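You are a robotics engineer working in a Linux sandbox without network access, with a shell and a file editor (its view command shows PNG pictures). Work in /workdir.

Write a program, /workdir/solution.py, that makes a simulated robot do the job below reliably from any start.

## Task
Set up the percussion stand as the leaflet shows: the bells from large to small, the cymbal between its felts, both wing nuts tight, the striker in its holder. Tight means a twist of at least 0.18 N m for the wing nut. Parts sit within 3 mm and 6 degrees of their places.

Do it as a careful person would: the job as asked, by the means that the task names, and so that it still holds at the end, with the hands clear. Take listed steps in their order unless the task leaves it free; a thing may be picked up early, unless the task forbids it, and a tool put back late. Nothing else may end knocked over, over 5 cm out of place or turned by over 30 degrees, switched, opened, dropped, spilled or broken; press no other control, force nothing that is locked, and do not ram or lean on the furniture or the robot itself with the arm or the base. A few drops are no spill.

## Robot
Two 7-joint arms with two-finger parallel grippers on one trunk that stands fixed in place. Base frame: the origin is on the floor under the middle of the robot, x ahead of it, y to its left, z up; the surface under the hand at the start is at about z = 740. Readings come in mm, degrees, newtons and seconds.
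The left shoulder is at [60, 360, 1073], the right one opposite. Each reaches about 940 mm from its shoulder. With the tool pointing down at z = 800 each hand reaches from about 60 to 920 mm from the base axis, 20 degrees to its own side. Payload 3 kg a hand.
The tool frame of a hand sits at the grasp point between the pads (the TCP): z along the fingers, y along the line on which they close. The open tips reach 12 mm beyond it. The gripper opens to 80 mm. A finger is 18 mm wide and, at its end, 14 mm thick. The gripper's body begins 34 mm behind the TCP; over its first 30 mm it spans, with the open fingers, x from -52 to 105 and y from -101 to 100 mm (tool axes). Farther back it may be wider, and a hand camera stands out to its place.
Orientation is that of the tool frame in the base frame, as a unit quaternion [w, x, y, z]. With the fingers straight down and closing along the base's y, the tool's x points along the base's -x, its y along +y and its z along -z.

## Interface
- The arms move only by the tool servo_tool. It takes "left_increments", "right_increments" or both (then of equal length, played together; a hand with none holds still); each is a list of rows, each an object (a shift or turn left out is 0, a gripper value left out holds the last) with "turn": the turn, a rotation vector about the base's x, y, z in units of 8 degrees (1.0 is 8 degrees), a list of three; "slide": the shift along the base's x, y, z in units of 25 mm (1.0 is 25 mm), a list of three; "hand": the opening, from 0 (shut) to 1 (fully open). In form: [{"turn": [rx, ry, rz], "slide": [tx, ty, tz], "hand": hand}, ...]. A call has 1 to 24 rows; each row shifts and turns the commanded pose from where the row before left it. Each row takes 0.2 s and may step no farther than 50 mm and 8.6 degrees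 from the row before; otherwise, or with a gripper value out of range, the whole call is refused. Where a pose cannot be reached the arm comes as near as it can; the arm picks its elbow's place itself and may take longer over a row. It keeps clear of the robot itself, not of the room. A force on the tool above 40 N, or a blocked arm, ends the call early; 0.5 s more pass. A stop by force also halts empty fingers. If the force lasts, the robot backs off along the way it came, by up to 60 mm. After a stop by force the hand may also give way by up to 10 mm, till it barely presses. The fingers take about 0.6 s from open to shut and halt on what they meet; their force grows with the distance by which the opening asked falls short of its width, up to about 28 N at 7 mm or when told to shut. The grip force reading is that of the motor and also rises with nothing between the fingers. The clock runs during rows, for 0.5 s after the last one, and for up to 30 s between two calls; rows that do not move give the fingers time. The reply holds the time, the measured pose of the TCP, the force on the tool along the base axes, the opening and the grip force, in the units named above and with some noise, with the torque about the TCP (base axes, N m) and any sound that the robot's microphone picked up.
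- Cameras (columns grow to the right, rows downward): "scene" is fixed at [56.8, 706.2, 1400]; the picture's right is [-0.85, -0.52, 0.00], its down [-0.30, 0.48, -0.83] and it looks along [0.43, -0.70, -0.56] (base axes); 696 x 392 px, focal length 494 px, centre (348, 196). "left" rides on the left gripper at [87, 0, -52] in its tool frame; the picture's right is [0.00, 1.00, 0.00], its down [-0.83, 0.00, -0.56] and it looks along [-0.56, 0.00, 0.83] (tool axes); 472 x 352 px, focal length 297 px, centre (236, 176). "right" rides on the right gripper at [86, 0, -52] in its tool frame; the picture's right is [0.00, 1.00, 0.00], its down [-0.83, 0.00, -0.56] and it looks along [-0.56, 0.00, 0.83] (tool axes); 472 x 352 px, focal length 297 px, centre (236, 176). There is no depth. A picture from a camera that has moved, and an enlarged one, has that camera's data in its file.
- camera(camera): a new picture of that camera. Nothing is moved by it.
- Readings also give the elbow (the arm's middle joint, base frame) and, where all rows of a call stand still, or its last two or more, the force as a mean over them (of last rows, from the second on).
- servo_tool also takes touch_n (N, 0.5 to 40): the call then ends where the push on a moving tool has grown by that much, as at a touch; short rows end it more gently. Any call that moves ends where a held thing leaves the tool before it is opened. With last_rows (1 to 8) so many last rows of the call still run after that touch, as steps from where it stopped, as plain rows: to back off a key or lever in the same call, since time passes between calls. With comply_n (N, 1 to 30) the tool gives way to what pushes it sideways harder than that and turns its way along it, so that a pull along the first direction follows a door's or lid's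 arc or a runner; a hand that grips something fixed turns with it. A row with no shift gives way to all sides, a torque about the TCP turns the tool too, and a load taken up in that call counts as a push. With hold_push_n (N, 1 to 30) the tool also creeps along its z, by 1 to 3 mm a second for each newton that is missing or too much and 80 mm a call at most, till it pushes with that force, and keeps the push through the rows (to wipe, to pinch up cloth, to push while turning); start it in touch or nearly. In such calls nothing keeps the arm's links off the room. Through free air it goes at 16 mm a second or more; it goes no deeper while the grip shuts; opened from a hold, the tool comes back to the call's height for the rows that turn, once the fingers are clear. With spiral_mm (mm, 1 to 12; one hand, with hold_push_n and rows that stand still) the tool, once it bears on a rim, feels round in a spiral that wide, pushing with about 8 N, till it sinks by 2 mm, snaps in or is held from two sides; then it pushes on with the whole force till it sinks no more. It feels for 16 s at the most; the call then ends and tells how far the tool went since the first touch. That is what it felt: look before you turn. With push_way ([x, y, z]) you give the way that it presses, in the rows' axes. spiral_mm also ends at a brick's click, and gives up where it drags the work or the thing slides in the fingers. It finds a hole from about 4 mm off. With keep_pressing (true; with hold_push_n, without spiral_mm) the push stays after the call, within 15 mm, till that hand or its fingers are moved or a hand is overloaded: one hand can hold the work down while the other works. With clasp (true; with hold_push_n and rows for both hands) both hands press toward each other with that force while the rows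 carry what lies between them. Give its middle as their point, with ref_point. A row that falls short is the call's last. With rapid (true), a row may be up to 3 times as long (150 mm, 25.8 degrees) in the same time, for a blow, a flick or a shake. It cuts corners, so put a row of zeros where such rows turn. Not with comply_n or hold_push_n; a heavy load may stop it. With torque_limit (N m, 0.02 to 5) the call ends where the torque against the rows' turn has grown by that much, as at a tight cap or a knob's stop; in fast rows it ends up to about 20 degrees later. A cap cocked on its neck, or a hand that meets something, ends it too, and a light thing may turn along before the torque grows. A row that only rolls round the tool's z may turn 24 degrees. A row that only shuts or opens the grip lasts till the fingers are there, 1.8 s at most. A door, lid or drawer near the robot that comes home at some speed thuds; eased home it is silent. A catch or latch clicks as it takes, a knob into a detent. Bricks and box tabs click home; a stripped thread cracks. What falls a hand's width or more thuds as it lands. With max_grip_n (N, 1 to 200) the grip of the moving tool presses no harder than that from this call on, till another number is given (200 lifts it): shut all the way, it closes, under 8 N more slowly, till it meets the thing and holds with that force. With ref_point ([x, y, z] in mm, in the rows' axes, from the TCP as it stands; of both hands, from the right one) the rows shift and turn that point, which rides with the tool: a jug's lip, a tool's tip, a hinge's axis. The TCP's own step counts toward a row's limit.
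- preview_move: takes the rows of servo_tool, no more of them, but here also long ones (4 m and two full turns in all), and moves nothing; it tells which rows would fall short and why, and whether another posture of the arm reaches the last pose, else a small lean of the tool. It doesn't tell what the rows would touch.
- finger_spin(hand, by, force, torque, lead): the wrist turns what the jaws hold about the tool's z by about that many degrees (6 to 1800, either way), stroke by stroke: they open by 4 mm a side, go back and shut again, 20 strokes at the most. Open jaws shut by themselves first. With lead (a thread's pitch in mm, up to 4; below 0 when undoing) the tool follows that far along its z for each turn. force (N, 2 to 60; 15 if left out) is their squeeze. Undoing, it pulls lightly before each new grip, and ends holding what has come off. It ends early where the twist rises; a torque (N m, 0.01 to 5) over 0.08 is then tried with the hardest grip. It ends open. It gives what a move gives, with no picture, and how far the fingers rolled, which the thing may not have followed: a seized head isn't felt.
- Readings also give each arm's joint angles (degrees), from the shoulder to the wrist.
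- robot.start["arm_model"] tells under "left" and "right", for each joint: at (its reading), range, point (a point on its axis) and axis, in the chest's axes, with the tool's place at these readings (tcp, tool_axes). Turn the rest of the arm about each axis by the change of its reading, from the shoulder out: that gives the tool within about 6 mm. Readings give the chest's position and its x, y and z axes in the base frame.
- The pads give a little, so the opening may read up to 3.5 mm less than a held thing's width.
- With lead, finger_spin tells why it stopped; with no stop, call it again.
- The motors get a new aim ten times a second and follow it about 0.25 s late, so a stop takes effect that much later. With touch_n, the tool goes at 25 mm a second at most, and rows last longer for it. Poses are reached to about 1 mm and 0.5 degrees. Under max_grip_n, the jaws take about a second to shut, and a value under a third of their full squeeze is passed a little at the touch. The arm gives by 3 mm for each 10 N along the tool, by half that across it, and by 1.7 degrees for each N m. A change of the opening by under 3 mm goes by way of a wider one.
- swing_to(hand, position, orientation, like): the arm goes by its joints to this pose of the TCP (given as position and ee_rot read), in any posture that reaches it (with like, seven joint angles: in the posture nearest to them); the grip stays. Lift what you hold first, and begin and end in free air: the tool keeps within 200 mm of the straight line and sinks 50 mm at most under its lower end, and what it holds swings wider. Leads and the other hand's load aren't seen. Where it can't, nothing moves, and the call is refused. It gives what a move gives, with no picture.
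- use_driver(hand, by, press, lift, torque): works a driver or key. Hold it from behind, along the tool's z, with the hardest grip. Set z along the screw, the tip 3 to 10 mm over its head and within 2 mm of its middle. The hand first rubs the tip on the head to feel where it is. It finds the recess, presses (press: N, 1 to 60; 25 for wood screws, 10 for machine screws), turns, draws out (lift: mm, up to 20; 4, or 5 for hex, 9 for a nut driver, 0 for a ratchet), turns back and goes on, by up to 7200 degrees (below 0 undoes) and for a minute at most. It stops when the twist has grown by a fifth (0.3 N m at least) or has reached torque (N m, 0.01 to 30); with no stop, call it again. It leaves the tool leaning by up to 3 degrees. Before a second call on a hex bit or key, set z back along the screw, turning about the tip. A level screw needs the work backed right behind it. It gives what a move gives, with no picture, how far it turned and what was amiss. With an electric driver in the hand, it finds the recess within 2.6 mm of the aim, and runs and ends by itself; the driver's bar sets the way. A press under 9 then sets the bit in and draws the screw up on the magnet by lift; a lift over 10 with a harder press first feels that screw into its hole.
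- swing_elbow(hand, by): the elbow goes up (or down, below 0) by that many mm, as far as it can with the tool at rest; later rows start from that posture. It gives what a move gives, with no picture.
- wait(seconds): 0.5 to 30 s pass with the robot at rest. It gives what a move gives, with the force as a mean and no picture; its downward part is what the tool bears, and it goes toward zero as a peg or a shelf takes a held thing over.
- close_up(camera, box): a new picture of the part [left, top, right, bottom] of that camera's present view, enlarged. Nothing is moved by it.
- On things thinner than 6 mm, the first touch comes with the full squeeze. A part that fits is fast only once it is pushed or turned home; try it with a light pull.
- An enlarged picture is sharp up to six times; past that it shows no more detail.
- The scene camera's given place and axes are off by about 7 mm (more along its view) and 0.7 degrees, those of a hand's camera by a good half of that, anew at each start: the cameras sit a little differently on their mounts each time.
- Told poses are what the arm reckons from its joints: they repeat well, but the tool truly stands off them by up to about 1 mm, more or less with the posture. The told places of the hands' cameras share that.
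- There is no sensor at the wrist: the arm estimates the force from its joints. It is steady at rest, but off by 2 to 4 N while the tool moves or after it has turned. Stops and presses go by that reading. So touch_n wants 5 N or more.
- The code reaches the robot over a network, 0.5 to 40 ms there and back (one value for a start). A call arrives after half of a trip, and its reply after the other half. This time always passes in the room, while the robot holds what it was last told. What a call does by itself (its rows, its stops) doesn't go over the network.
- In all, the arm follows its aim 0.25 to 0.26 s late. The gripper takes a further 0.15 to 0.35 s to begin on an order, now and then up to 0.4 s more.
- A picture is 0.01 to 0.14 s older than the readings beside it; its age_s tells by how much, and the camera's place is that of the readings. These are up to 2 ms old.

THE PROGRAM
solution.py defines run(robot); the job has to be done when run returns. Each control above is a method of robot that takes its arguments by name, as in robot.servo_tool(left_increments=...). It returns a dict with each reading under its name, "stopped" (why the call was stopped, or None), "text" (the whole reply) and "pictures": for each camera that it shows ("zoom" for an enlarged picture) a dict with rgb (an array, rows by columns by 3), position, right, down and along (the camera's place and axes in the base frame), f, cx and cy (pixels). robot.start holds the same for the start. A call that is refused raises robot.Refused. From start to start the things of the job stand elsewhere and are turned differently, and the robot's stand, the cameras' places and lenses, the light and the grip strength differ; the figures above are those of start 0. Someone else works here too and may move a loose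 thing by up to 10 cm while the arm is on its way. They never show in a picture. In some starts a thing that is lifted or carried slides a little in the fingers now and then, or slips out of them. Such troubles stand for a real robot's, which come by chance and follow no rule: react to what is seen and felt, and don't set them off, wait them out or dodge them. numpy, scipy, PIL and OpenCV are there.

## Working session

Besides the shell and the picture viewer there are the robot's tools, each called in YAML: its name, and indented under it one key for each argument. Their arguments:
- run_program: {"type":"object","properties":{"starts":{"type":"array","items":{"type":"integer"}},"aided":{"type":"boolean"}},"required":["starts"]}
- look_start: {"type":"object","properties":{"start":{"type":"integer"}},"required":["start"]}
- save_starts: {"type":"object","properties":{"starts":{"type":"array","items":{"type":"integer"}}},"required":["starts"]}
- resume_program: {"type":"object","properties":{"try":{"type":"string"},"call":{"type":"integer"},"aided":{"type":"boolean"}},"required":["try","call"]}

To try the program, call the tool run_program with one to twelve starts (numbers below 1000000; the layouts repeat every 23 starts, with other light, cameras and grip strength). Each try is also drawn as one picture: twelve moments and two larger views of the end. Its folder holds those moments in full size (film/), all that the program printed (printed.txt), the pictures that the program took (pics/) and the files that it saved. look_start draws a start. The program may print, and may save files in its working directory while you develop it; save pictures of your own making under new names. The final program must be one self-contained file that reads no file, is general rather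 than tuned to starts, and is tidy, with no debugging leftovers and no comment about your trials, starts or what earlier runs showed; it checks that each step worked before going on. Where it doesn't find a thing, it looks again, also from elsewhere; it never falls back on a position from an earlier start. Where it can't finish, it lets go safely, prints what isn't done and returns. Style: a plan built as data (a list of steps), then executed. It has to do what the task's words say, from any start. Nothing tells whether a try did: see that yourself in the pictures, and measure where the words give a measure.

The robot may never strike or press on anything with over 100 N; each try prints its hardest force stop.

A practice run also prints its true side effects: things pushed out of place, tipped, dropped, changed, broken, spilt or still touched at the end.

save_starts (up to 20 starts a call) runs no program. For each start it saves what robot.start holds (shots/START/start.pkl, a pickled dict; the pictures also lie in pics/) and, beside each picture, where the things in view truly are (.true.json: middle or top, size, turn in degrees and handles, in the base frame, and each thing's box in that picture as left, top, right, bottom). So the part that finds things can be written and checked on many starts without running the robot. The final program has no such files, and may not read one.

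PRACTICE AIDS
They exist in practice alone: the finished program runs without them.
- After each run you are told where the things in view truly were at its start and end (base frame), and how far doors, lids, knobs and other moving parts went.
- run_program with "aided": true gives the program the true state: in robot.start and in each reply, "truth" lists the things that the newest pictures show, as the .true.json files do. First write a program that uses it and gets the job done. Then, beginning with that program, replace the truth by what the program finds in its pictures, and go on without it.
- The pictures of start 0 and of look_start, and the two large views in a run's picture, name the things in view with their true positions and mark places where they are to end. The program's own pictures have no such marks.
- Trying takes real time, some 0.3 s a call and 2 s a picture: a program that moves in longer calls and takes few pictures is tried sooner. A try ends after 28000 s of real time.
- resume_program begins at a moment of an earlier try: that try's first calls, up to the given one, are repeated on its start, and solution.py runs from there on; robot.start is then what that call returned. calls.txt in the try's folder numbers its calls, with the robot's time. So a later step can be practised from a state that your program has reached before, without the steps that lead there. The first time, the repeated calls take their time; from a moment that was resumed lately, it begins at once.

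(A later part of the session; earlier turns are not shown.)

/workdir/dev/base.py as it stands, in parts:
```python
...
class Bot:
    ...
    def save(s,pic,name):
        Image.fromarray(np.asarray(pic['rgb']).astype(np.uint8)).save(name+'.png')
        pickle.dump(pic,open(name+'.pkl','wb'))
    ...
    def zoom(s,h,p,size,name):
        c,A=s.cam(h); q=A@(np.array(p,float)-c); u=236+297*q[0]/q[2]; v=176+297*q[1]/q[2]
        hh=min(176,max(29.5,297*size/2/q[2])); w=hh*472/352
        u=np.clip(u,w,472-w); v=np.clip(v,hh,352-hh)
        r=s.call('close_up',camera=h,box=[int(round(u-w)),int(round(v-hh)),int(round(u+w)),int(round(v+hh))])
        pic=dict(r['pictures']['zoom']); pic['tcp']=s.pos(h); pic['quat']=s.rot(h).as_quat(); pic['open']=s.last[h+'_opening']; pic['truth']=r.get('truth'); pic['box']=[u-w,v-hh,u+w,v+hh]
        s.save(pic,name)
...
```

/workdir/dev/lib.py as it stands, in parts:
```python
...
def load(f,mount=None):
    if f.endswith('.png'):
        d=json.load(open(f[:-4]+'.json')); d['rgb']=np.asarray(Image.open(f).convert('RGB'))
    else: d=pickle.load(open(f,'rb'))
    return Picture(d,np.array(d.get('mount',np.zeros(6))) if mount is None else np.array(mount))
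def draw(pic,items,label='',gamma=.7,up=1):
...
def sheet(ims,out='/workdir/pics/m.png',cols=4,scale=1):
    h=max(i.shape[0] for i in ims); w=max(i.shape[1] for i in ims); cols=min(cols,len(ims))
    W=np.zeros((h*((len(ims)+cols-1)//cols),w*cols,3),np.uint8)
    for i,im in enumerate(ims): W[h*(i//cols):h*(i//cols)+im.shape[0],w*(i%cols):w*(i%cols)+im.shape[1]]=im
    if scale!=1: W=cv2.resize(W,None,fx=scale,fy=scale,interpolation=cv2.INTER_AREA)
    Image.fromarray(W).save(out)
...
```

run_program:
  starts: [69002,69921,70843,71767,72689,73612,74533,75456,76380,77302]

```text
start 69002: the program ran to its end; ended at 1463 s after 978 calls; force stops 0; side effects: none; picture: runs/040_start69002/film.png
truly, at the start (base frame, mm): bell spacer middle [834.0, 210.0, 758.0], turned -32.0 degrees; cup bell middle [665.0, 235.0, 757.0], turned 90.0 degrees; bell spacer middle [502.0, 187.0, 747.0], turned 80.0 degrees; cup bell middle [570.0, 145.0, 757.0], turned 90.0 degrees; bell spacer middle [525.0, 244.0, 758.0], turned -81.0 degrees; cup bell middle [760.0, 235.0, 757.0], turned 90.0 degrees; bell spacer middle [523.0, -109.0, 758.0], turned 54.0 degrees; cup bell middle [584.0, 232.0, 757.0], turned -143.0 degrees; bell spacer middle [666.0, 109.0, 758.0], turned 173.0 degrees; cup bell middle [660.0, 155.0, 757.0], turned 90.0 degrees; seat washer middle [640.0, -220.0, 754.0], turned 90.0 degrees; cymbal sleeve middle [655.0, -178.0, 760.0], turned -74.0 degrees; cymbal felt middle [565.0, -225.0, 754.0], turned 90.0 degrees; china cymbal middle [760.0, -252.0, 760.0], turned 90.0 degrees; cymbal felt middle [565.0, -290.0, 754.0], turned 90.0 degrees; bell striker middle [814.0, 167.0, 820.0], turned 90.0 degrees
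truly, at the end (base frame, mm): bell spacer middle [740.0, 46.0, 795.0], turned -75.0 degrees; cup bell middle [740.0, 45.0, 776.0], turned 8.0 degrees; bell spacer middle [741.0, 45.0, 840.0], turned -130.0 degrees; cup bell middle [741.0, 46.0, 798.0], turned 117.0 degrees; bell spacer middle [741.0, 45.0, 862.0], turned -133.0 degrees; cup bell middle [741.0, 45.0, 821.0], turned -5.0 degrees; bell spacer middle [741.0, 45.0, 817.0], turned 56.0 degrees; cup bell middle [741.0, 45.0, 843.0], turned 132.0 degrees; bell spacer middle [740.0, 45.0, 773.0], turned -159.0 degrees; cup bell middle [741.0, 45.0, 866.0], turned 79.0 degrees; cymbal sleeve middle [740.0, -80.0, 824.0], turned -82.0 degrees; china cymbal middle [740.0, -79.0, 814.0], turned 105.0 degrees; cymbal felt middle [740.0, -80.0, 831.0], turned 98.0 degrees; bell striker middle [743.0, 102.0, 830.0], turned 80.0 degrees; wing nut middle [740.0, -80.0, 848.0], turned -87.0 degrees; wing nut middle [740.0, 45.0, 886.0], turned -6.0 degrees
Setback: the 43 mm bell does not go on.
The stand is set up.

start 69921: the program ran to its end; ended at 1378 s after 926 calls; force stops 0; side effects: none; picture: runs/040_start69921/film.png
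truly, at the start (base frame, mm): bell spacer middle [502.0, -46.0, 758.0], turned 65.0 degrees; cup bell middle [515.0, 335.0, 757.0], turned 90.0 degrees; bell spacer middle [441.0, 113.0, 758.0], turned -29.0 degrees; cup bell middle [420.0, 245.0, 757.0], turned 90.0 degrees; bell spacer middle [368.0, -4.0, 758.0], turned -123.0 degrees; cup bell middle [599.0, 332.0, 757.0], turned 31.0 degrees; bell spacer middle [511.0, -175.0, 758.0], turned 147.0 degrees; cup bell middle [420.0, 335.0, 757.0], turned 90.0 degrees; bell spacer middle [430.0, 75.0, 758.0], turned -111.0 degrees; cup bell middle [510.0, 255.0, 757.0], turned 90.0 degrees; seat washer middle [490.0, -120.0, 754.0], turned 90.0 degrees; cymbal sleeve middle [519.0, 210.0, 760.0], turned -7.0 degrees; cymbal felt middle [415.0, -125.0, 754.0], turned 90.0 degrees; china cymbal middle [610.0, -152.0, 760.0], turned 90.0 degrees; cymbal felt middle [415.0, -190.0, 754.0], turned 90.0 degrees; bell striker middle [664.0, 267.0, 820.0], turned 90.0 degrees
truly, at the end (base frame, mm): cup bell middle [590.0, 145.0, 776.0], turned 9.0 degrees; cup bell middle [590.0, 145.0, 799.0], turned 103.0 degrees; bell spacer middle [590.0, 146.0, 840.0], turned -150.0 degrees; cup bell middle [589.0, 145.0, 821.0], turned -67.0 degrees; cup bell middle [590.0, 145.0, 843.0], turned 16.0 degrees; cup bell middle [590.0, 145.0, 866.0], turned 111.0 degrees; seat washer middle [589.0, 21.0, 810.0], turned 104.0 degrees; cymbal sleeve middle [590.0, 20.0, 824.0], turned 26.0 degrees; china cymbal middle [590.0, 20.0, 814.0], turned 102.0 degrees; cymbal felt middle [589.0, 20.0, 831.0], turned 88.0 degrees; bell striker middle [592.0, 202.0, 830.0], turned 80.0 degrees; wing nut middle [590.0, 20.0, 848.0],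 turned -13.0 degrees; wing nut middle [590.0, 145.0, 886.0], turned 6.0 degrees; band t-shirt middle [496.0, 520.0, 771.0], its own corners (two of the hem, then the upper outer ends) [[596.0, 466.0, 746.0], [495.0, 576.0, 745.0], [497.0, 565.0, 762.0], [531.0, 438.0, 745.0]], the middle of its top edge [426.0, 545.0, 751.0], 21% lying open; shirt basket middle [500.0, 530.0, 770.0], turned -90.0 degrees; white fader cap middle [640.0, -602.0, 747.0], turned -115.0 degrees
Setback: a move ended early (stopped in row 11 (left hand): the held thing left the tool; the commanded pose is now the measured one).
The stand is set up.

start 70843: the program ran to its end; ended at 1768 s after 1312 calls; force stops 0; side effects: none; picture: runs/040_start70843/film.png
truly, at the start (base frame, mm): bell spacer middle [545.0, 182.0, 758.0], turned -178.0 degrees; cup bell middle [615.0, 385.0, 757.0], turned 90.0 degrees; bell spacer middle [471.0, 385.0, 758.0], turned 38.0 degrees; cup bell middle [520.0, 295.0, 757.0], turned 90.0 degrees; bell spacer middle [477.0, 57.0, 758.0], turned -111.0 degrees; cup bell middle [710.0, 385.0, 757.0], turned 90.0 degrees; bell spacer middle [512.0, 128.0, 758.0], turned 69.0 degrees; cup bell middle [520.0, 385.0, 757.0], turned 90.0 degrees; bell spacer middle [581.0, -186.0, 758.0], turned 114.0 degrees; cup bell middle [610.0, 305.0, 757.0], turned 90.0 degrees; seat washer middle [590.0, -70.0, 754.0], turned 90.0 degrees; cymbal sleeve middle [556.0, 13.0, 760.0], turned 66.0 degrees; cymbal felt middle [499.0, -74.0, 754.0], turned 11.0 degrees; china cymbal middle [710.0, -102.0, 760.0], turned 90.0 degrees; cymbal felt middle [515.0, -140.0, 754.0], turned 90.0 degrees; bell striker middle [764.0, 317.0, 820.0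], turned 90.0 degrees
truly, at the end (base frame, mm): bell spacer middle [690.0, 196.0, 773.0], turned -161.0 degrees; cup bell middle [690.0, 195.0, 792.0], turned 90.0 degrees; bell spacer middle [471.0, 385.0, 758.0], turned 38.0 degrees; cup bell middle [520.0, 295.0, 757.0], turned 90.0 degrees; bell spacer middle [477.0, 57.0, 758.0], turned -111.0 degrees; cup bell middle [710.0, 385.0, 757.0], turned 90.0 degrees; bell spacer middle [512.0, 128.0, 758.0], turned 69.0 degrees; cup bell middle [520.0, 385.0, 757.0], turned 90.0 degrees; bell spacer middle [581.0, -186.0, 758.0], turned 114.0 degrees; cup bell middle [612.0, 299.0, 757.0], turned 90.0 degrees; seat washer middle [590.0, -70.0, 754.0], turned 90.0 degrees; cymbal sleeve middle [556.0, 13.0, 760.0], turned 66.0 degrees; cymbal felt middle [499.0, -74.0, 754.0], turned 11.0 degrees; china cymbal middle [710.0, -102.0, 760.0], turned 90.0 degrees; cymbal felt middle [515.0, -140.0, 754.0], turned 90.0 degrees; bell striker middle [764.0, 317.0, 820.0], turned 90.0 degrees
Setback: a move ended early (stopped in row 11 (left hand): the held thing left the tool; the commanded pose is now the measured one).
Setback: no hand gets at the 58 mm bell.
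Setback: no hand gets at the 58 mm bell.
Setback: no hand gets at the 58 mm bell.
Setback: no hand gets at the 58 mm bell.
Stopped: the 58 mm bell does not come to its place.
Not done: 58 mm bell on the bell rod; spacer on the bell rod; 53 mm bell on the bell rod; spacer on the bell rod; 48 mm bell on the bell rod; spacer on the bell rod; 43 mm bell on the bell rod; spacer on the bell rod; 38 mm bell on the bell rod; wing nut on the bell rod; seat washer on the cymbal rod; sleeve on the cymbal rod; felt on the cymbal rod; cymbal on the cymbal rod; felt on the cymbal rod; wing nut on the cymbal rod; striker on the holder

start 71767: the program ran to its end; ended at 1325 s after 913 calls; force stops 0; side effects: none; picture: runs/040_start71767/film.png
truly, at the start (base frame, mm): bell spacer middle [327.0, 67.0, 758.0], turned 158.0 degrees; cup bell middle [465.0, 285.0, 757.0], turned 90.0 degrees; bell spacer middle [303.0, -216.0, 747.0], turned 77.0 degrees; cup bell middle [370.0, 195.0, 757.0], turned 90.0 degrees; bell spacer middle [396.0, -303.0, 750.0], turned -129.0 degrees; cup bell middle [560.0, 285.0, 757.0], turned 90.0 degrees; bell spacer middle [352.0, 134.0, 758.0], turned -109.0 degrees; cup bell middle [370.0, 285.0, 757.0], turned 90.0 degrees; bell spacer middle [399.0, -62.0, 758.0], turned -97.0 degrees; cup bell middle [460.0, 205.0, 757.0], turned 90.0 degrees; seat washer middle [440.0, -170.0, 754.0], turned 90.0 degrees; cymbal sleeve middle [432.0, -246.0, 760.0], turned 156.0 degrees; cymbal felt middle [374.0, -163.0, 754.0], turned -14.0 degrees; china cymbal middle [560.0, -202.0, 760.0], turned 90.0 degrees; cymbal felt middle [365.0, -240.0, 754.0], turned 90.0 degrees; bell striker middle [614.0, 217.0, 820.0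], turned 90.0 degrees
truly, at the end (base frame, mm): bell spacer middle [542.0, 96.0, 817.0], turned 136.0 degrees; cup bell middle [542.0, 97.0, 776.0], turned 33.0 degrees; cup bell middle [541.0, 96.0, 799.0], turned 72.0 degrees; cup bell middle [542.0, 96.0, 821.0], turned -4.0 degrees; bell spacer middle [542.0, 97.0, 773.0], turned -143.0 degrees; cup bell middle [542.0, 96.0, 843.0], turned 40.0 degrees; bell spacer middle [542.0, 96.0, 795.0], turned -97.0 degrees; cup bell middle [542.0, 96.0, 866.0], turned 80.0 degrees; china cymbal middle [541.0, -29.0, 814.0], turned 75.0 degrees; cymbal felt middle [541.0, -29.0, 831.0], turned 73.0 degrees; bell striker middle [544.0, 155.0, 830.0], turned 81.0 degrees; wing nut middle [541.0, -29.0, 848.0], turned 108.0 degrees; wing nut middle [542.0, 96.0, 885.0], turned 146.0 degrees; band t-shirt middle [446.0, 470.0, 771.0], its own corners (two of the hem, then the upper outer ends) [[546.0, 416.0, 746.0], [445.0, 526.0, 745.0], [447.0, 515.0, 762.0], [481.0, 388.0, 745.0]], the middle of its top edge [376.0, 495.0, 751.0], 21% lying open; shirt basket middle [450.0, 480.0, 770.0], turned -90.0 degrees; white fader cap middle [590.0, -652.0, 747.0], turned -115.0 degrees
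The stand is set up.

start 72689: the program ran to its end; ended at 1390 s after 901 calls; force stops 0; side effects: none; picture: runs/040_start72689/film.png
truly, at the start (base frame, mm): bell spacer middle [480.0, 133.0, 758.0], turned 0.0 degrees; cup bell middle [608.0, 299.0, 757.0], turned -150.0 degrees; bell spacer middle [766.0, -28.0, 758.0], turned 90.0 degrees; cup bell middle [520.0, 195.0, 757.0], turned 90.0 degrees; bell spacer middle [479.0, 36.0, 758.0], turned -136.0 degrees; cup bell middle [710.0, 285.0, 757.0], turned 90.0 degrees; bell spacer middle [558.0, -46.0, 758.0], turned -6.0 degrees; cup bell middle [520.0, 285.0, 757.0], turned 90.0 degrees; bell spacer middle [770.0, -73.0, 758.0], turned 158.0 degrees; cup bell middle [610.0, 205.0, 757.0], turned 90.0 degrees; seat washer middle [590.0, -170.0, 754.0], turned 90.0 degrees; cymbal sleeve middle [599.0, -230.0, 760.0], turned 88.0 degrees; cymbal felt middle [515.0, -175.0, 754.0], turned 90.0 degrees; china cymbal middle [710.0, -202.0, 760.0], turned 90.0 degrees; cymbal felt middle [515.0, -240.0, 754.0], turned 90.0 degrees; bell striker middle [764.0, 217.0, 820.0], turned 90.0 degrees
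truly, at the end (base frame, mm): bell spacer middle [693.0, 96.0, 840.0], turned 1.0 degrees; cup bell middle [692.0, 96.0, 776.0], turned 125.0 degrees; bell spacer middle [692.0, 96.0, 773.0], turned 94.0 degrees; cup bell middle [692.0, 96.0, 798.0], turned 67.0 degrees; bell spacer middle [692.0, 96.0, 862.0], turned -135.0 degrees; cup bell middle [693.0, 96.0, 821.0], turned -4.0 degrees; bell spacer middle [693.0, 96.0, 817.0], turned -10.0 degrees; cup bell middle [693.0, 96.0, 843.0], turned 11.0 degrees; bell spacer middle [693.0, 95.0, 795.0], turned 170.0 degrees; cup bell middle [693.0, 95.0, 866.0], turned 80.0 degrees; china cymbal middle [692.0, -29.0, 814.0], turned 102.0 degrees; cymbal felt middle [692.0, -29.0, 831.0], turned 68.0 degrees; bell striker middle [694.0, 153.0, 830.0], turned 80.0 degrees; wing nut middle [692.0, -29.0, 848.0], turned -19.0 degrees; wing nut middle [692.0, 96.0, 886.0], turned 150.0 degrees; band t-shirt middle [596.0, 470.0, 771.0], its own corners (two of the hem, then the upper outer ends) [[696.0, 416.0, 746.0], [595.0, 526.0, 745.0], [597.0, 515.0, 762.0], [631.0, 388.0, 745.0]], the middle of its top edge [526.0, 495.0, 751.0], 21% lying open
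Setback: the spacer has left the fingers.
The stand is set up.

start 73612: the program ran to its end; ended at 1375 s after 941 calls; force stops 0; side effects: none; picture: runs/040_start73612/film.png
truly, at the start (base frame, mm): bell spacer middle [367.0, -29.0, 758.0], turned 47.0 degrees; cup bell middle [515.0, 285.0, 757.0], turned 90.0 degrees; bell spacer middle [354.0, -148.0, 750.0], turned -62.0 degrees; cup bell middle [420.0, 195.0, 757.0], turned 90.0 degrees; bell spacer middle [497.0, -125.0, 758.0], turned -98.0 degrees; cup bell middle [610.0, 285.0, 757.0], turned 90.0 degrees; bell spacer middle [504.0, -286.0, 758.0], turned 119.0 degrees; cup bell middle [402.0, 290.0, 757.0], turned -9.0 degrees; bell spacer middle [661.0, -33.0, 758.0], turned -27.0 degrees; cup bell middle [510.0, 205.0, 757.0], turned 90.0 degrees; seat washer middle [490.0, -170.0, 754.0], turned 90.0 degrees; cymbal sleeve middle [367.0, 14.0, 760.0], turned 64.0 degrees; cymbal felt middle [422.0, -167.0, 754.0], turned -49.0 degrees; china cymbal middle [610.0, -202.0, 760.0], turned 90.0 degrees; cymbal felt middle [415.0, -240.0, 754.0], turned 90.0 degrees; bell striker middle [664.0, 217.0, 820.0], turned 90.0 degrees
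truly, at the end (base frame, mm): bell spacer middle [590.0, 96.0, 817.0], turned 96.0 degrees; cup bell middle [590.0, 97.0, 776.0], turned 3.0 degrees; bell spacer middle [590.0, 97.0, 840.0], turned -49.0 degrees; cup bell middle [591.0, 97.0, 799.0], turned 89.0 degrees; bell spacer middle [591.0, 97.0, 795.0], turned -38.0 degrees; cup bell middle [590.0, 96.0, 821.0], turned -4.0 degrees; cup bell middle [591.0, 96.0, 843.0], turned -49.0 degrees; bell spacer middle [591.0, 96.0, 773.0], turned -40.0 degrees; cup bell middle [591.0, 96.0, 866.0], turned 95.0 degrees; cymbal sleeve middle [589.0, -28.0, 824.0], turned 63.0 degrees; china cymbal middle [589.0, -27.0, 814.0], turned 98.0 degrees; cymbal felt middle [589.0, -28.0, 831.0], turned 88.0 degrees; bell striker middle [592.0, 155.0, 830.0], turned 80.0 degrees; wing nut middle [589.0, -29.0, 848.0], turned -5.0 degrees; wing nut middle [590.0, 96.0, 886.0], turned -3.0 degrees; band t-shirt middle [496.0, 470.0, 771.0], its own corners (two of the hem, then the upper outer ends) [[596.0, 416.0, 746.0], [495.0, 526.0, 745.0], [497.0, 515.0, 762.0], [531.0, 388.0, 745.0]], the middle of its top edge [426.0, 495.0, 751.0], 21% lying open
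Setback: the fingers missed the spacer.
The stand is set up.

start 74533: the program ran to its end; ended at 1288 s after 906 calls; force stops 0; side effects: none; picture: runs/040_start74533/film.png
truly, at the start (base frame, mm): bell spacer middle [417.0, 138.0, 758.0], turned -10.0 degrees; cup bell middle [565.0, 435.0, 757.0], turned 90.0 degrees; bell spacer middle [573.0, 169.0, 758.0], turned -171.0 degrees; cup bell middle [470.0, 345.0, 757.0], turned 90.0 degrees; bell spacer middle [472.0, 31.0, 758.0], turned 175.0 degrees; cup bell middle [657.0, 417.0, 757.0], turned 2.0 degrees; bell spacer middle [447.0, 238.0, 758.0], turned 19.0 degrees; cup bell middle [458.0, 413.0, 757.0], turned -22.0 degrees; bell spacer middle [466.0, 183.0, 758.0], turned 141.0 degrees; cup bell middle [560.0, 355.0, 757.0], turned 90.0 degrees; seat washer middle [540.0, -20.0, 754.0], turned 90.0 degrees; cymbal sleeve middle [536.0, 184.0, 760.0], turned -123.0 degrees; cymbal felt middle [465.0, -25.0, 754.0], turned 90.0 degrees; china cymbal middle [660.0, -52.0, 760.0], turned 90.0 degrees; bell striker middle [714.0, 367.0, 820.0], turned 90.0 degrees; wing nut middle [535.0, 230.0, 759.0], turned 110.0 degrees
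truly, at the end (base frame, mm): bell spacer middle [639.0, 246.0, 840.0], turned 3.0 degrees; cup bell middle [639.0, 246.0, 776.0], turned 24.0 degrees; bell spacer middle [639.0, 246.0, 773.0], turned -157.0 degrees; cup bell middle [639.0, 246.0, 798.0], turned 122.0 degrees; bell spacer middle [640.0, 246.0, 862.0], turned -171.0 degrees; cup bell middle [640.0, 246.0, 821.0], turned 33.0 degrees; bell spacer middle [639.0, 247.0, 817.0], turned 17.0 degrees; cup bell middle [640.0, 247.0, 843.0], turned -75.0 degrees; bell spacer middle [639.0, 246.0, 795.0], turned 158.0 degrees; cup bell middle [640.0, 246.0, 866.0], turned 79.0 degrees; cymbal sleeve middle [638.0, 122.0, 824.0], turned -55.0 degrees; china cymbal middle [639.0, 122.0, 814.0], turned 90.0 degrees; cymbal felt middle [639.0, 122.0, 831.0], turned 84.0 degrees; bell striker middle [642.0, 305.0, 830.0], turned 90.0 degrees; wing nut middle [638.0, 121.0, 848.0], turned -109.0 degrees; wing nut middle [639.0, 246.0, 886.0], turned 166.0 degrees
Setback: a move ended early (stopped in row 8 (left hand): the held thing left the tool; the commanded pose is now the measured one).
The stand is set up.

start 75456: the program ran to its end; ended at 1385 s after 960 calls; force stops 0; side effects: none; picture: runs/040_start75456/film.png
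truly, at the start (base frame, mm): bell spacer middle [663.0, 225.0, 758.0], turned -98.0 degrees; cup bell middle [665.0, 385.0, 757.0], turned 90.0 degrees; bell spacer middle [501.0, 20.0, 750.0], turned 100.0 degrees; cup bell middle [559.0, 310.0, 757.0], turned -79.0 degrees; bell spacer middle [607.0, -23.0, 758.0], turned 148.0 degrees; cup bell middle [760.0, 385.0, 757.0], turned 90.0 degrees; bell spacer middle [659.0, -167.0, 758.0], turned -34.0 degrees; cup bell middle [570.0, 385.0, 757.0], turned 90.0 degrees; bell spacer middle [655.0, 20.0, 758.0], turned -45.0 degrees; cup bell middle [660.0, 305.0, 757.0], turned 90.0 degrees; seat washer middle [640.0, -70.0, 754.0], turned 90.0 degrees; cymbal sleeve middle [816.0, 57.0, 760.0], turned 22.0 degrees; cymbal felt middle [565.0, -75.0, 754.0], turned 90.0 degrees; china cymbal middle [760.0, -102.0, 760.0], turned 90.0 degrees; cymbal felt middle [565.0, -140.0, 754.0], turned 90.0 degrees; bell striker middle [814.0, 317.0, 820.0], turned 90.0 degrees
truly, at the end (base frame, mm): bell spacer middle [740.0, 195.0, 773.0], turned -111.0 degrees; cup bell middle [739.0, 195.0, 776.0], turned 24.0 degrees; bell spacer middle [740.0, 194.0, 840.0], turned 114.0 degrees; cup bell middle [740.0, 195.0, 798.0], turned -117.0 degrees; bell spacer middle [740.0, 195.0, 817.0], turned 163.0 degrees; cup bell middle [740.0, 195.0, 821.0], turned 6.0 degrees; bell spacer middle [739.0, 195.0, 862.0], turned -26.0 degrees; cup bell middle [740.0, 195.0, 843.0], turned 33.0 degrees; bell spacer middle [740.0, 194.0, 795.0], turned -28.0 degrees; cup bell middle [739.0, 195.0, 866.0], turned 90.0 degrees; seat washer middle [739.0, 70.0, 810.0], turned 82.0 degrees; cymbal sleeve middle [739.0, 70.0, 824.0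], turned -29.0 degrees; cymbal felt middle [739.0, 70.0, 818.0], turned 93.0 degrees; china cymbal middle [740.0, 70.0, 814.0], turned 97.0 degrees; cymbal felt middle [739.0, 70.0, 831.0], turned 63.0 degrees; bell striker middle [742.0, 252.0, 830.0], turned 90.0 degrees
Setback: the wing nut sits askew in the fingers.
The stand is set up.

start 76380: the program ran to its end; ended at 1431 s after 987 calls; force stops 0; side effects: none; picture: runs/040_start76380/film.png
truly, at the start (base frame, mm): bell spacer middle [510.0, -25.0, 758.0], turned 65.0 degrees; cup bell middle [565.0, 285.0, 757.0], turned 90.0 degrees; bell spacer middle [548.0, -99.0, 758.0], turned -41.0 degrees; cup bell middle [470.0, 195.0, 757.0], turned 90.0 degrees; bell spacer middle [478.0, 124.0, 758.0], turned 4.0 degrees; cup bell middle [660.0, 285.0, 757.0], turned 90.0 degrees; bell spacer middle [509.0, 9.0, 758.0], turned -172.0 degrees; cup bell middle [470.0, 285.0, 757.0], turned 90.0 degrees; bell spacer middle [425.0, -13.0, 758.0], turned -154.0 degrees; cup bell middle [560.0, 205.0, 757.0], turned 90.0 degrees; seat washer middle [540.0, -170.0, 754.0], turned 90.0 degrees; cymbal sleeve middle [404.0, 116.0, 752.0], turned 17.0 degrees; cymbal felt middle [465.0, -175.0, 754.0], turned 90.0 degrees; china cymbal middle [660.0, -202.0, 760.0], turned 90.0 degrees; cymbal felt middle [465.0, -240.0, 754.0], turned 90.0 degrees; bell striker middle [714.0, 217.0, 820.0], turned 90.0 degrees
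truly, at the end (base frame, mm): bell spacer middle [641.0, 94.0, 795.0], turned 55.0 degrees; cup bell middle [641.0, 94.0, 776.0], turned 3.0 degrees; bell spacer middle [641.0, 94.0, 840.0], turned -41.0 degrees; cup bell middle [641.0, 94.0, 798.0], turned 102.0 degrees; bell spacer middle [641.0, 94.0, 817.0], turned 4.0 degrees; cup bell middle [641.0, 94.0, 821.0], turned -3.0 degrees; cup bell middle [641.0, 94.0, 843.0], turned 16.0 degrees; bell spacer middle [641.0, 94.0, 862.0], turned -149.0 degrees; cup bell middle [641.0, 93.0, 866.0], turned 130.0 degrees; cymbal sleeve middle [640.0, -31.0, 824.0], turned 12.0 degrees; china cymbal middle [640.0, -31.0, 814.0], turned 98.0 degrees; cymbal felt middle [640.0, -31.0, 831.0], turned 92.0 degrees; bell striker middle [643.0, 150.0, 830.0], turned 80.0 degrees; wing nut middle [640.0, -31.0, 848.0], turned 2.0 degrees; wing nut middle [641.0, 94.0, 886.0], turned -19.0 degrees; band t-shirt middle [546.0, 470.0, 771.0], its own corners (two of the hem, then the upper outer ends) [[646.0, 416.0, 746.0], [545.0, 526.0, 745.0], [547.0, 515.0, 762.0], [581.0, 388.0, 745.0]], the middle of its top edge [476.0, 495.0, 751.0], 21% lying open
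Setback: the spacer is no longer where it was.
Setback: the 43 mm bell does not go on.
The stand is set up.

start 77302: the program ran to its end; ended at 1407 s after 986 calls; force stops 0; side effects: none; picture: runs/040_start77302/film.png
truly, at the start (base frame, mm): bell spacer middle [477.0, 212.0, 758.0], turned 70.0 degrees; cup bell middle [615.0, 435.0, 757.0], turned 90.0 degrees; bell spacer middle [570.0, 230.0, 758.0], turned -56.0 degrees; cup bell middle [520.0, 345.0, 757.0], turned 90.0 degrees; bell spacer middle [600.0, 52.0, 758.0], turned 27.0 degrees; cup bell middle [710.0, 435.0, 757.0], turned 90.0 degrees; bell spacer middle [540.0, 37.0, 758.0], turned 4.0 degrees; cup bell middle [520.0, 435.0, 757.0], turned 90.0 degrees; bell spacer middle [453.0, -96.0, 750.0], turned -4.0 degrees; cup bell middle [610.0, 355.0, 757.0], turned 90.0 degrees; seat washer middle [590.0, -20.0, 754.0], turned 90.0 degrees; cymbal sleeve middle [482.0, 138.0, 760.0], turned -128.0 degrees; cymbal felt middle [535.0, -9.0, 754.0], turned -170.0 degrees; china cymbal middle [710.0, -52.0, 760.0], turned 90.0 degrees; cymbal felt middle [515.0, -90.0, 754.0], turned 90.0 degrees; bell striker middle [764.0, 367.0, 820.0], turned 90.0 degrees
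truly, at the end (base frame, mm): bell spacer middle [690.0, 245.0, 817.0], turned 71.0 degrees; cup bell middle [689.0, 244.0, 776.0], turned 34.0 degrees; bell spacer middle [689.0, 244.0, 773.0], turned -85.0 degrees; cup bell middle [690.0, 244.0, 799.0], turned 123.0 degrees; bell spacer middle [690.0, 245.0, 795.0], turned 39.0 degrees; cup bell middle [690.0, 244.0, 821.0], turned 4.0 degrees; bell spacer middle [690.0, 245.0, 840.0], turned 71.0 degrees; cup bell middle [690.0, 244.0, 843.0], turned 31.0 degrees; cup bell middle [690.0, 244.0, 866.0], turned 79.0 degrees; cymbal sleeve middle [689.0, 119.0, 824.0], turned -143.0 degrees; china cymbal middle [689.0, 120.0, 814.0], turned 77.0 degrees; cymbal felt middle [689.0, 118.0, 832.0], turned 84.0 degrees; bell striker middle [692.0, 300.0, 830.0], turned 90.0 degrees; wing nut middle [689.0, 119.0, 849.0], turned -143.0 degrees; wing nut middle [689.0, 244.0, 886.0], turned 162.0 degrees; band t-shirt middle [596.0, 620.0, 771.0], its own corners (two of the hem, then the upper outer ends) [[696.0, 566.0, 746.0], [595.0, 676.0, 745.0], [597.0, 665.0, 762.0], [631.0, 538.0, 745.0]], the middle of its top edge [526.0, 645.0, 751.0], 21% lying open
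Setback: the 58 mm bell is no longer where it was.
The stand is set up.
```

```bash
cd /workdir/dev && timeout 200 python t14.py "040*" 2>&1 | cut -c1-140; cd ..; ls runs/040_start70843/pics | grep png | sort -n | awk -F_ '$1>150 && $1<420' | sed 's/.png//; s/_zoom//' | tr '\n' ' '; python - <<'EOF'
from PIL import Image
a=Image.open('/workdir/runs/040_start70843/film.png'); b=Image.open('/workdir/runs/040_start75456/film.png')
W=Image.new('RGB',(1280,800)); W.paste(a.crop((0,600,1280,1000)),(0,0)); W.paste(b.crop((0,600,1280,1000)),(0,400)); W.save('/workdir/pics/ends.png')
EOF
md5sum solution.py final_v7.py
```

```text
040_start69002 [0.69, 0.65] [0.66, 0.61] tilt 2.9 mid [ 3.02 -0.33] 3.04 rim 1.15 tip [-0.36  0.07]
040_start69921 [0.64, 0.59] [0.65, 0.57] tilt 2.8 mid [ 2.26 -1.12] 2.52 rim 0.68 tip [-0.74  0.32]
040_start70843 [0.22, 0.21] [0.08, 0.1] tilt 0.4 mid [-4.76 -3.13] 5.70 rim 5.46 tip [-4.43 -2.85]
040_start71767 [0.62, 0.53] [0.62, 0.55] tilt 3.2 mid [2.36 1.11] 2.61 rim 0.55 tip [-1.06 -0.33]
040_start72689 [0.54, 0.64] [0.65, 0.38] tilt 1.9 mid [1.79 0.37] 1.83 rim 0.64 tip [-0.28 -0.34]
040_start73612 [0.72, 0.66] [0.68, 0.64] tilt 1.7 mid [1.4  1.18] 1.83 rim 0.73 tip [-0.07 -0.14]
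040_start74533 [0.66, 0.59] [0.7, 0.62] tilt 2.2 mid [2.22 1.19] 2.52 rim 1.05 tip [-0.08 -0.1 ]
040_start75456 [0.67, 0.63] [0.66, 0.64] tilt 1.8 mid [ 1.81 -0.02] 1.81 rim 0.64 tip [-0.33 -0.22]
040_start76380 [0.65, 0.42] [0.67, 0.17] tilt 3.0 mid [ 2.59 -1.17] 2.84 rim 0.88 tip [-0.59  0.36]
040_start77302 [0.58, 0.55] [0.63, 0.56] tilt 2.4 mid [ 2.72 -0.63] 2.80 rim 1.20 tip [-0.11 -0.11]
151 152 153 154 155 156 157 159 160 161 169 172 177 181 182 191 196 200 204 205 213_left 214 215 216 217 218 219 220 221 222 223 224 226 232 235 241 242 246 247 248 285 288 291 297_left 298 299 300 301 302 303 304 305 306 307 308 309 310 311 312 314 315 316 317 318 319 320 321 322 323 324 325 326 327 328 334_right 335 336 337 338 339 340 341 342 343 344 345 346 347 349 350 351 352 353 354 355 356 357 358 359 360 363_right 364 365 366 367 368 369 371 372 373 374 375 376 377 378 379 380 381 382 383 384 385 387 388 389 390 391 392 393 394 395 396 397 398 399 400 401 402 403 409_left 410 411 412 413 414 415 416 417 418 419 243d1efe578ccd66af953ad46a5a2e8e  solution.py
243d1efe578ccd66af953ad46a5a2e8e  final_v7.py
```

View /workdir/pics/ends.png

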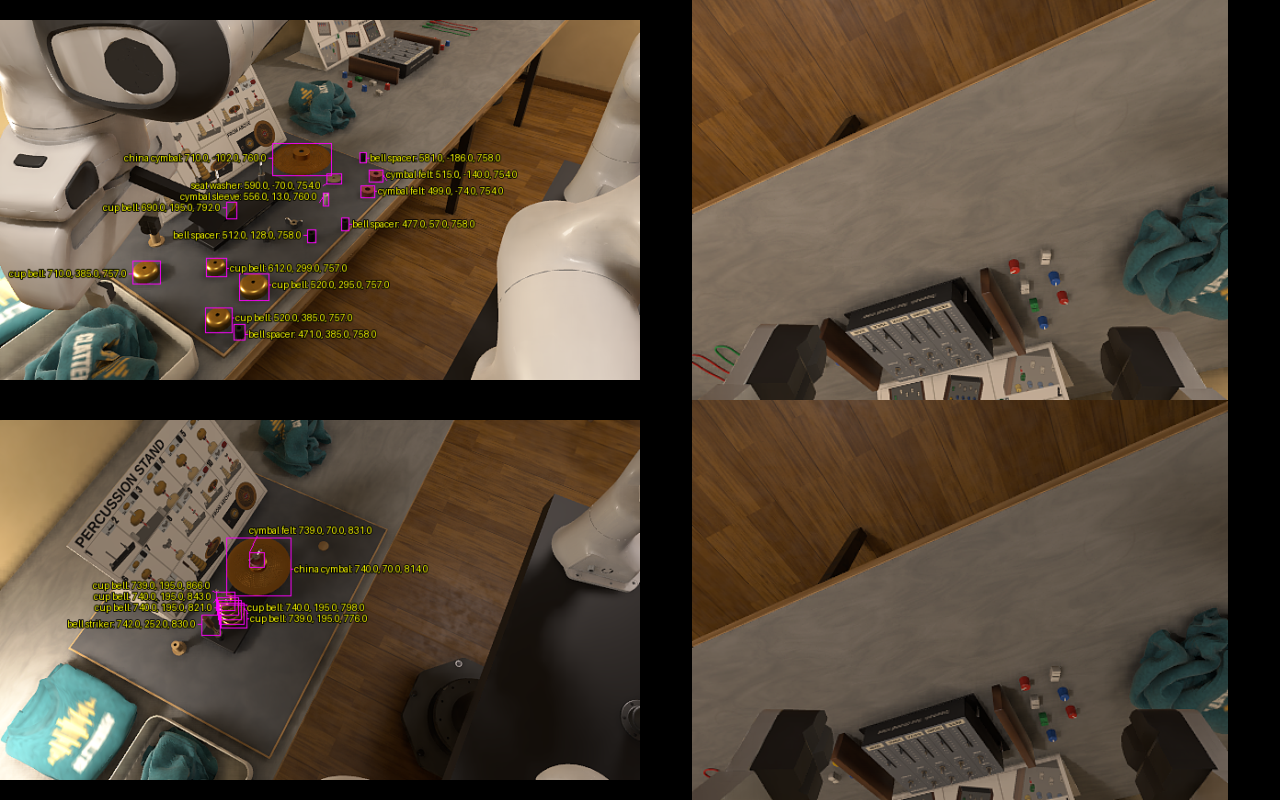

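```bash
cd /workdir/dev && cat > t22.py <<'EOF'
from lib import *
R='../runs/040_start70843/pics/'
ims=[draw(load(R+f'{n}_zoom.png'),[],str(n)) for n in (196,204,226,232,235,241,247,285,288,291)]
fs=sorted(glob.glob('../runs/040_start75456/pics/*zoom.png'),key=lambda f:int(f.split('/')[-1].split('_')[0]))
ims+=[draw(load(f),[],'75456 '+f.split('/')[-1]) for f in (fs[-8],fs[-2])]
sheet(ims,cols=4,scale=.8)
EOF
python t22.py
```

```text
(no output)
```

View /workdir/pics/m.png

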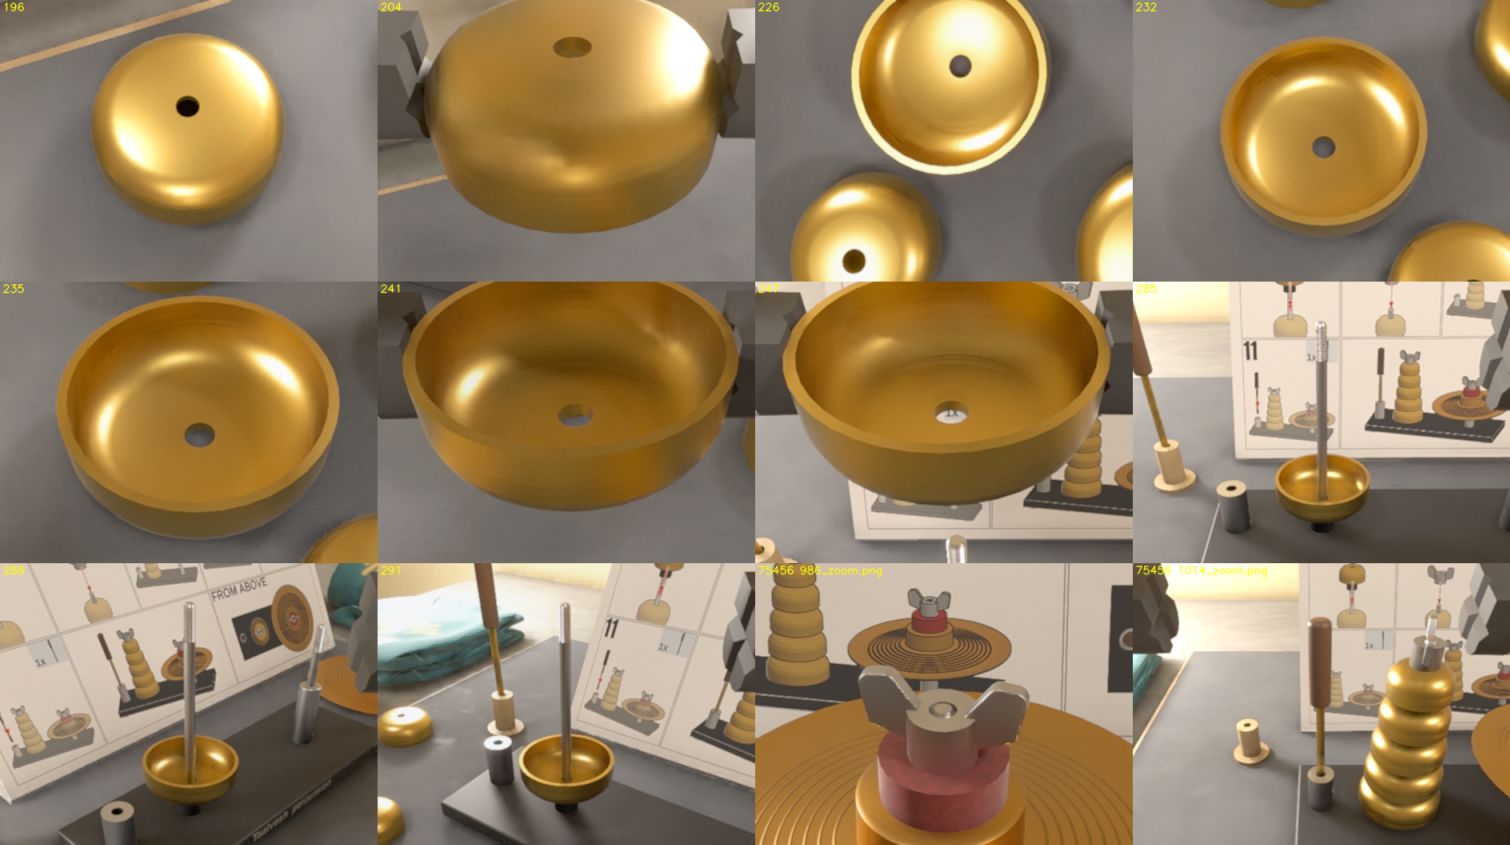

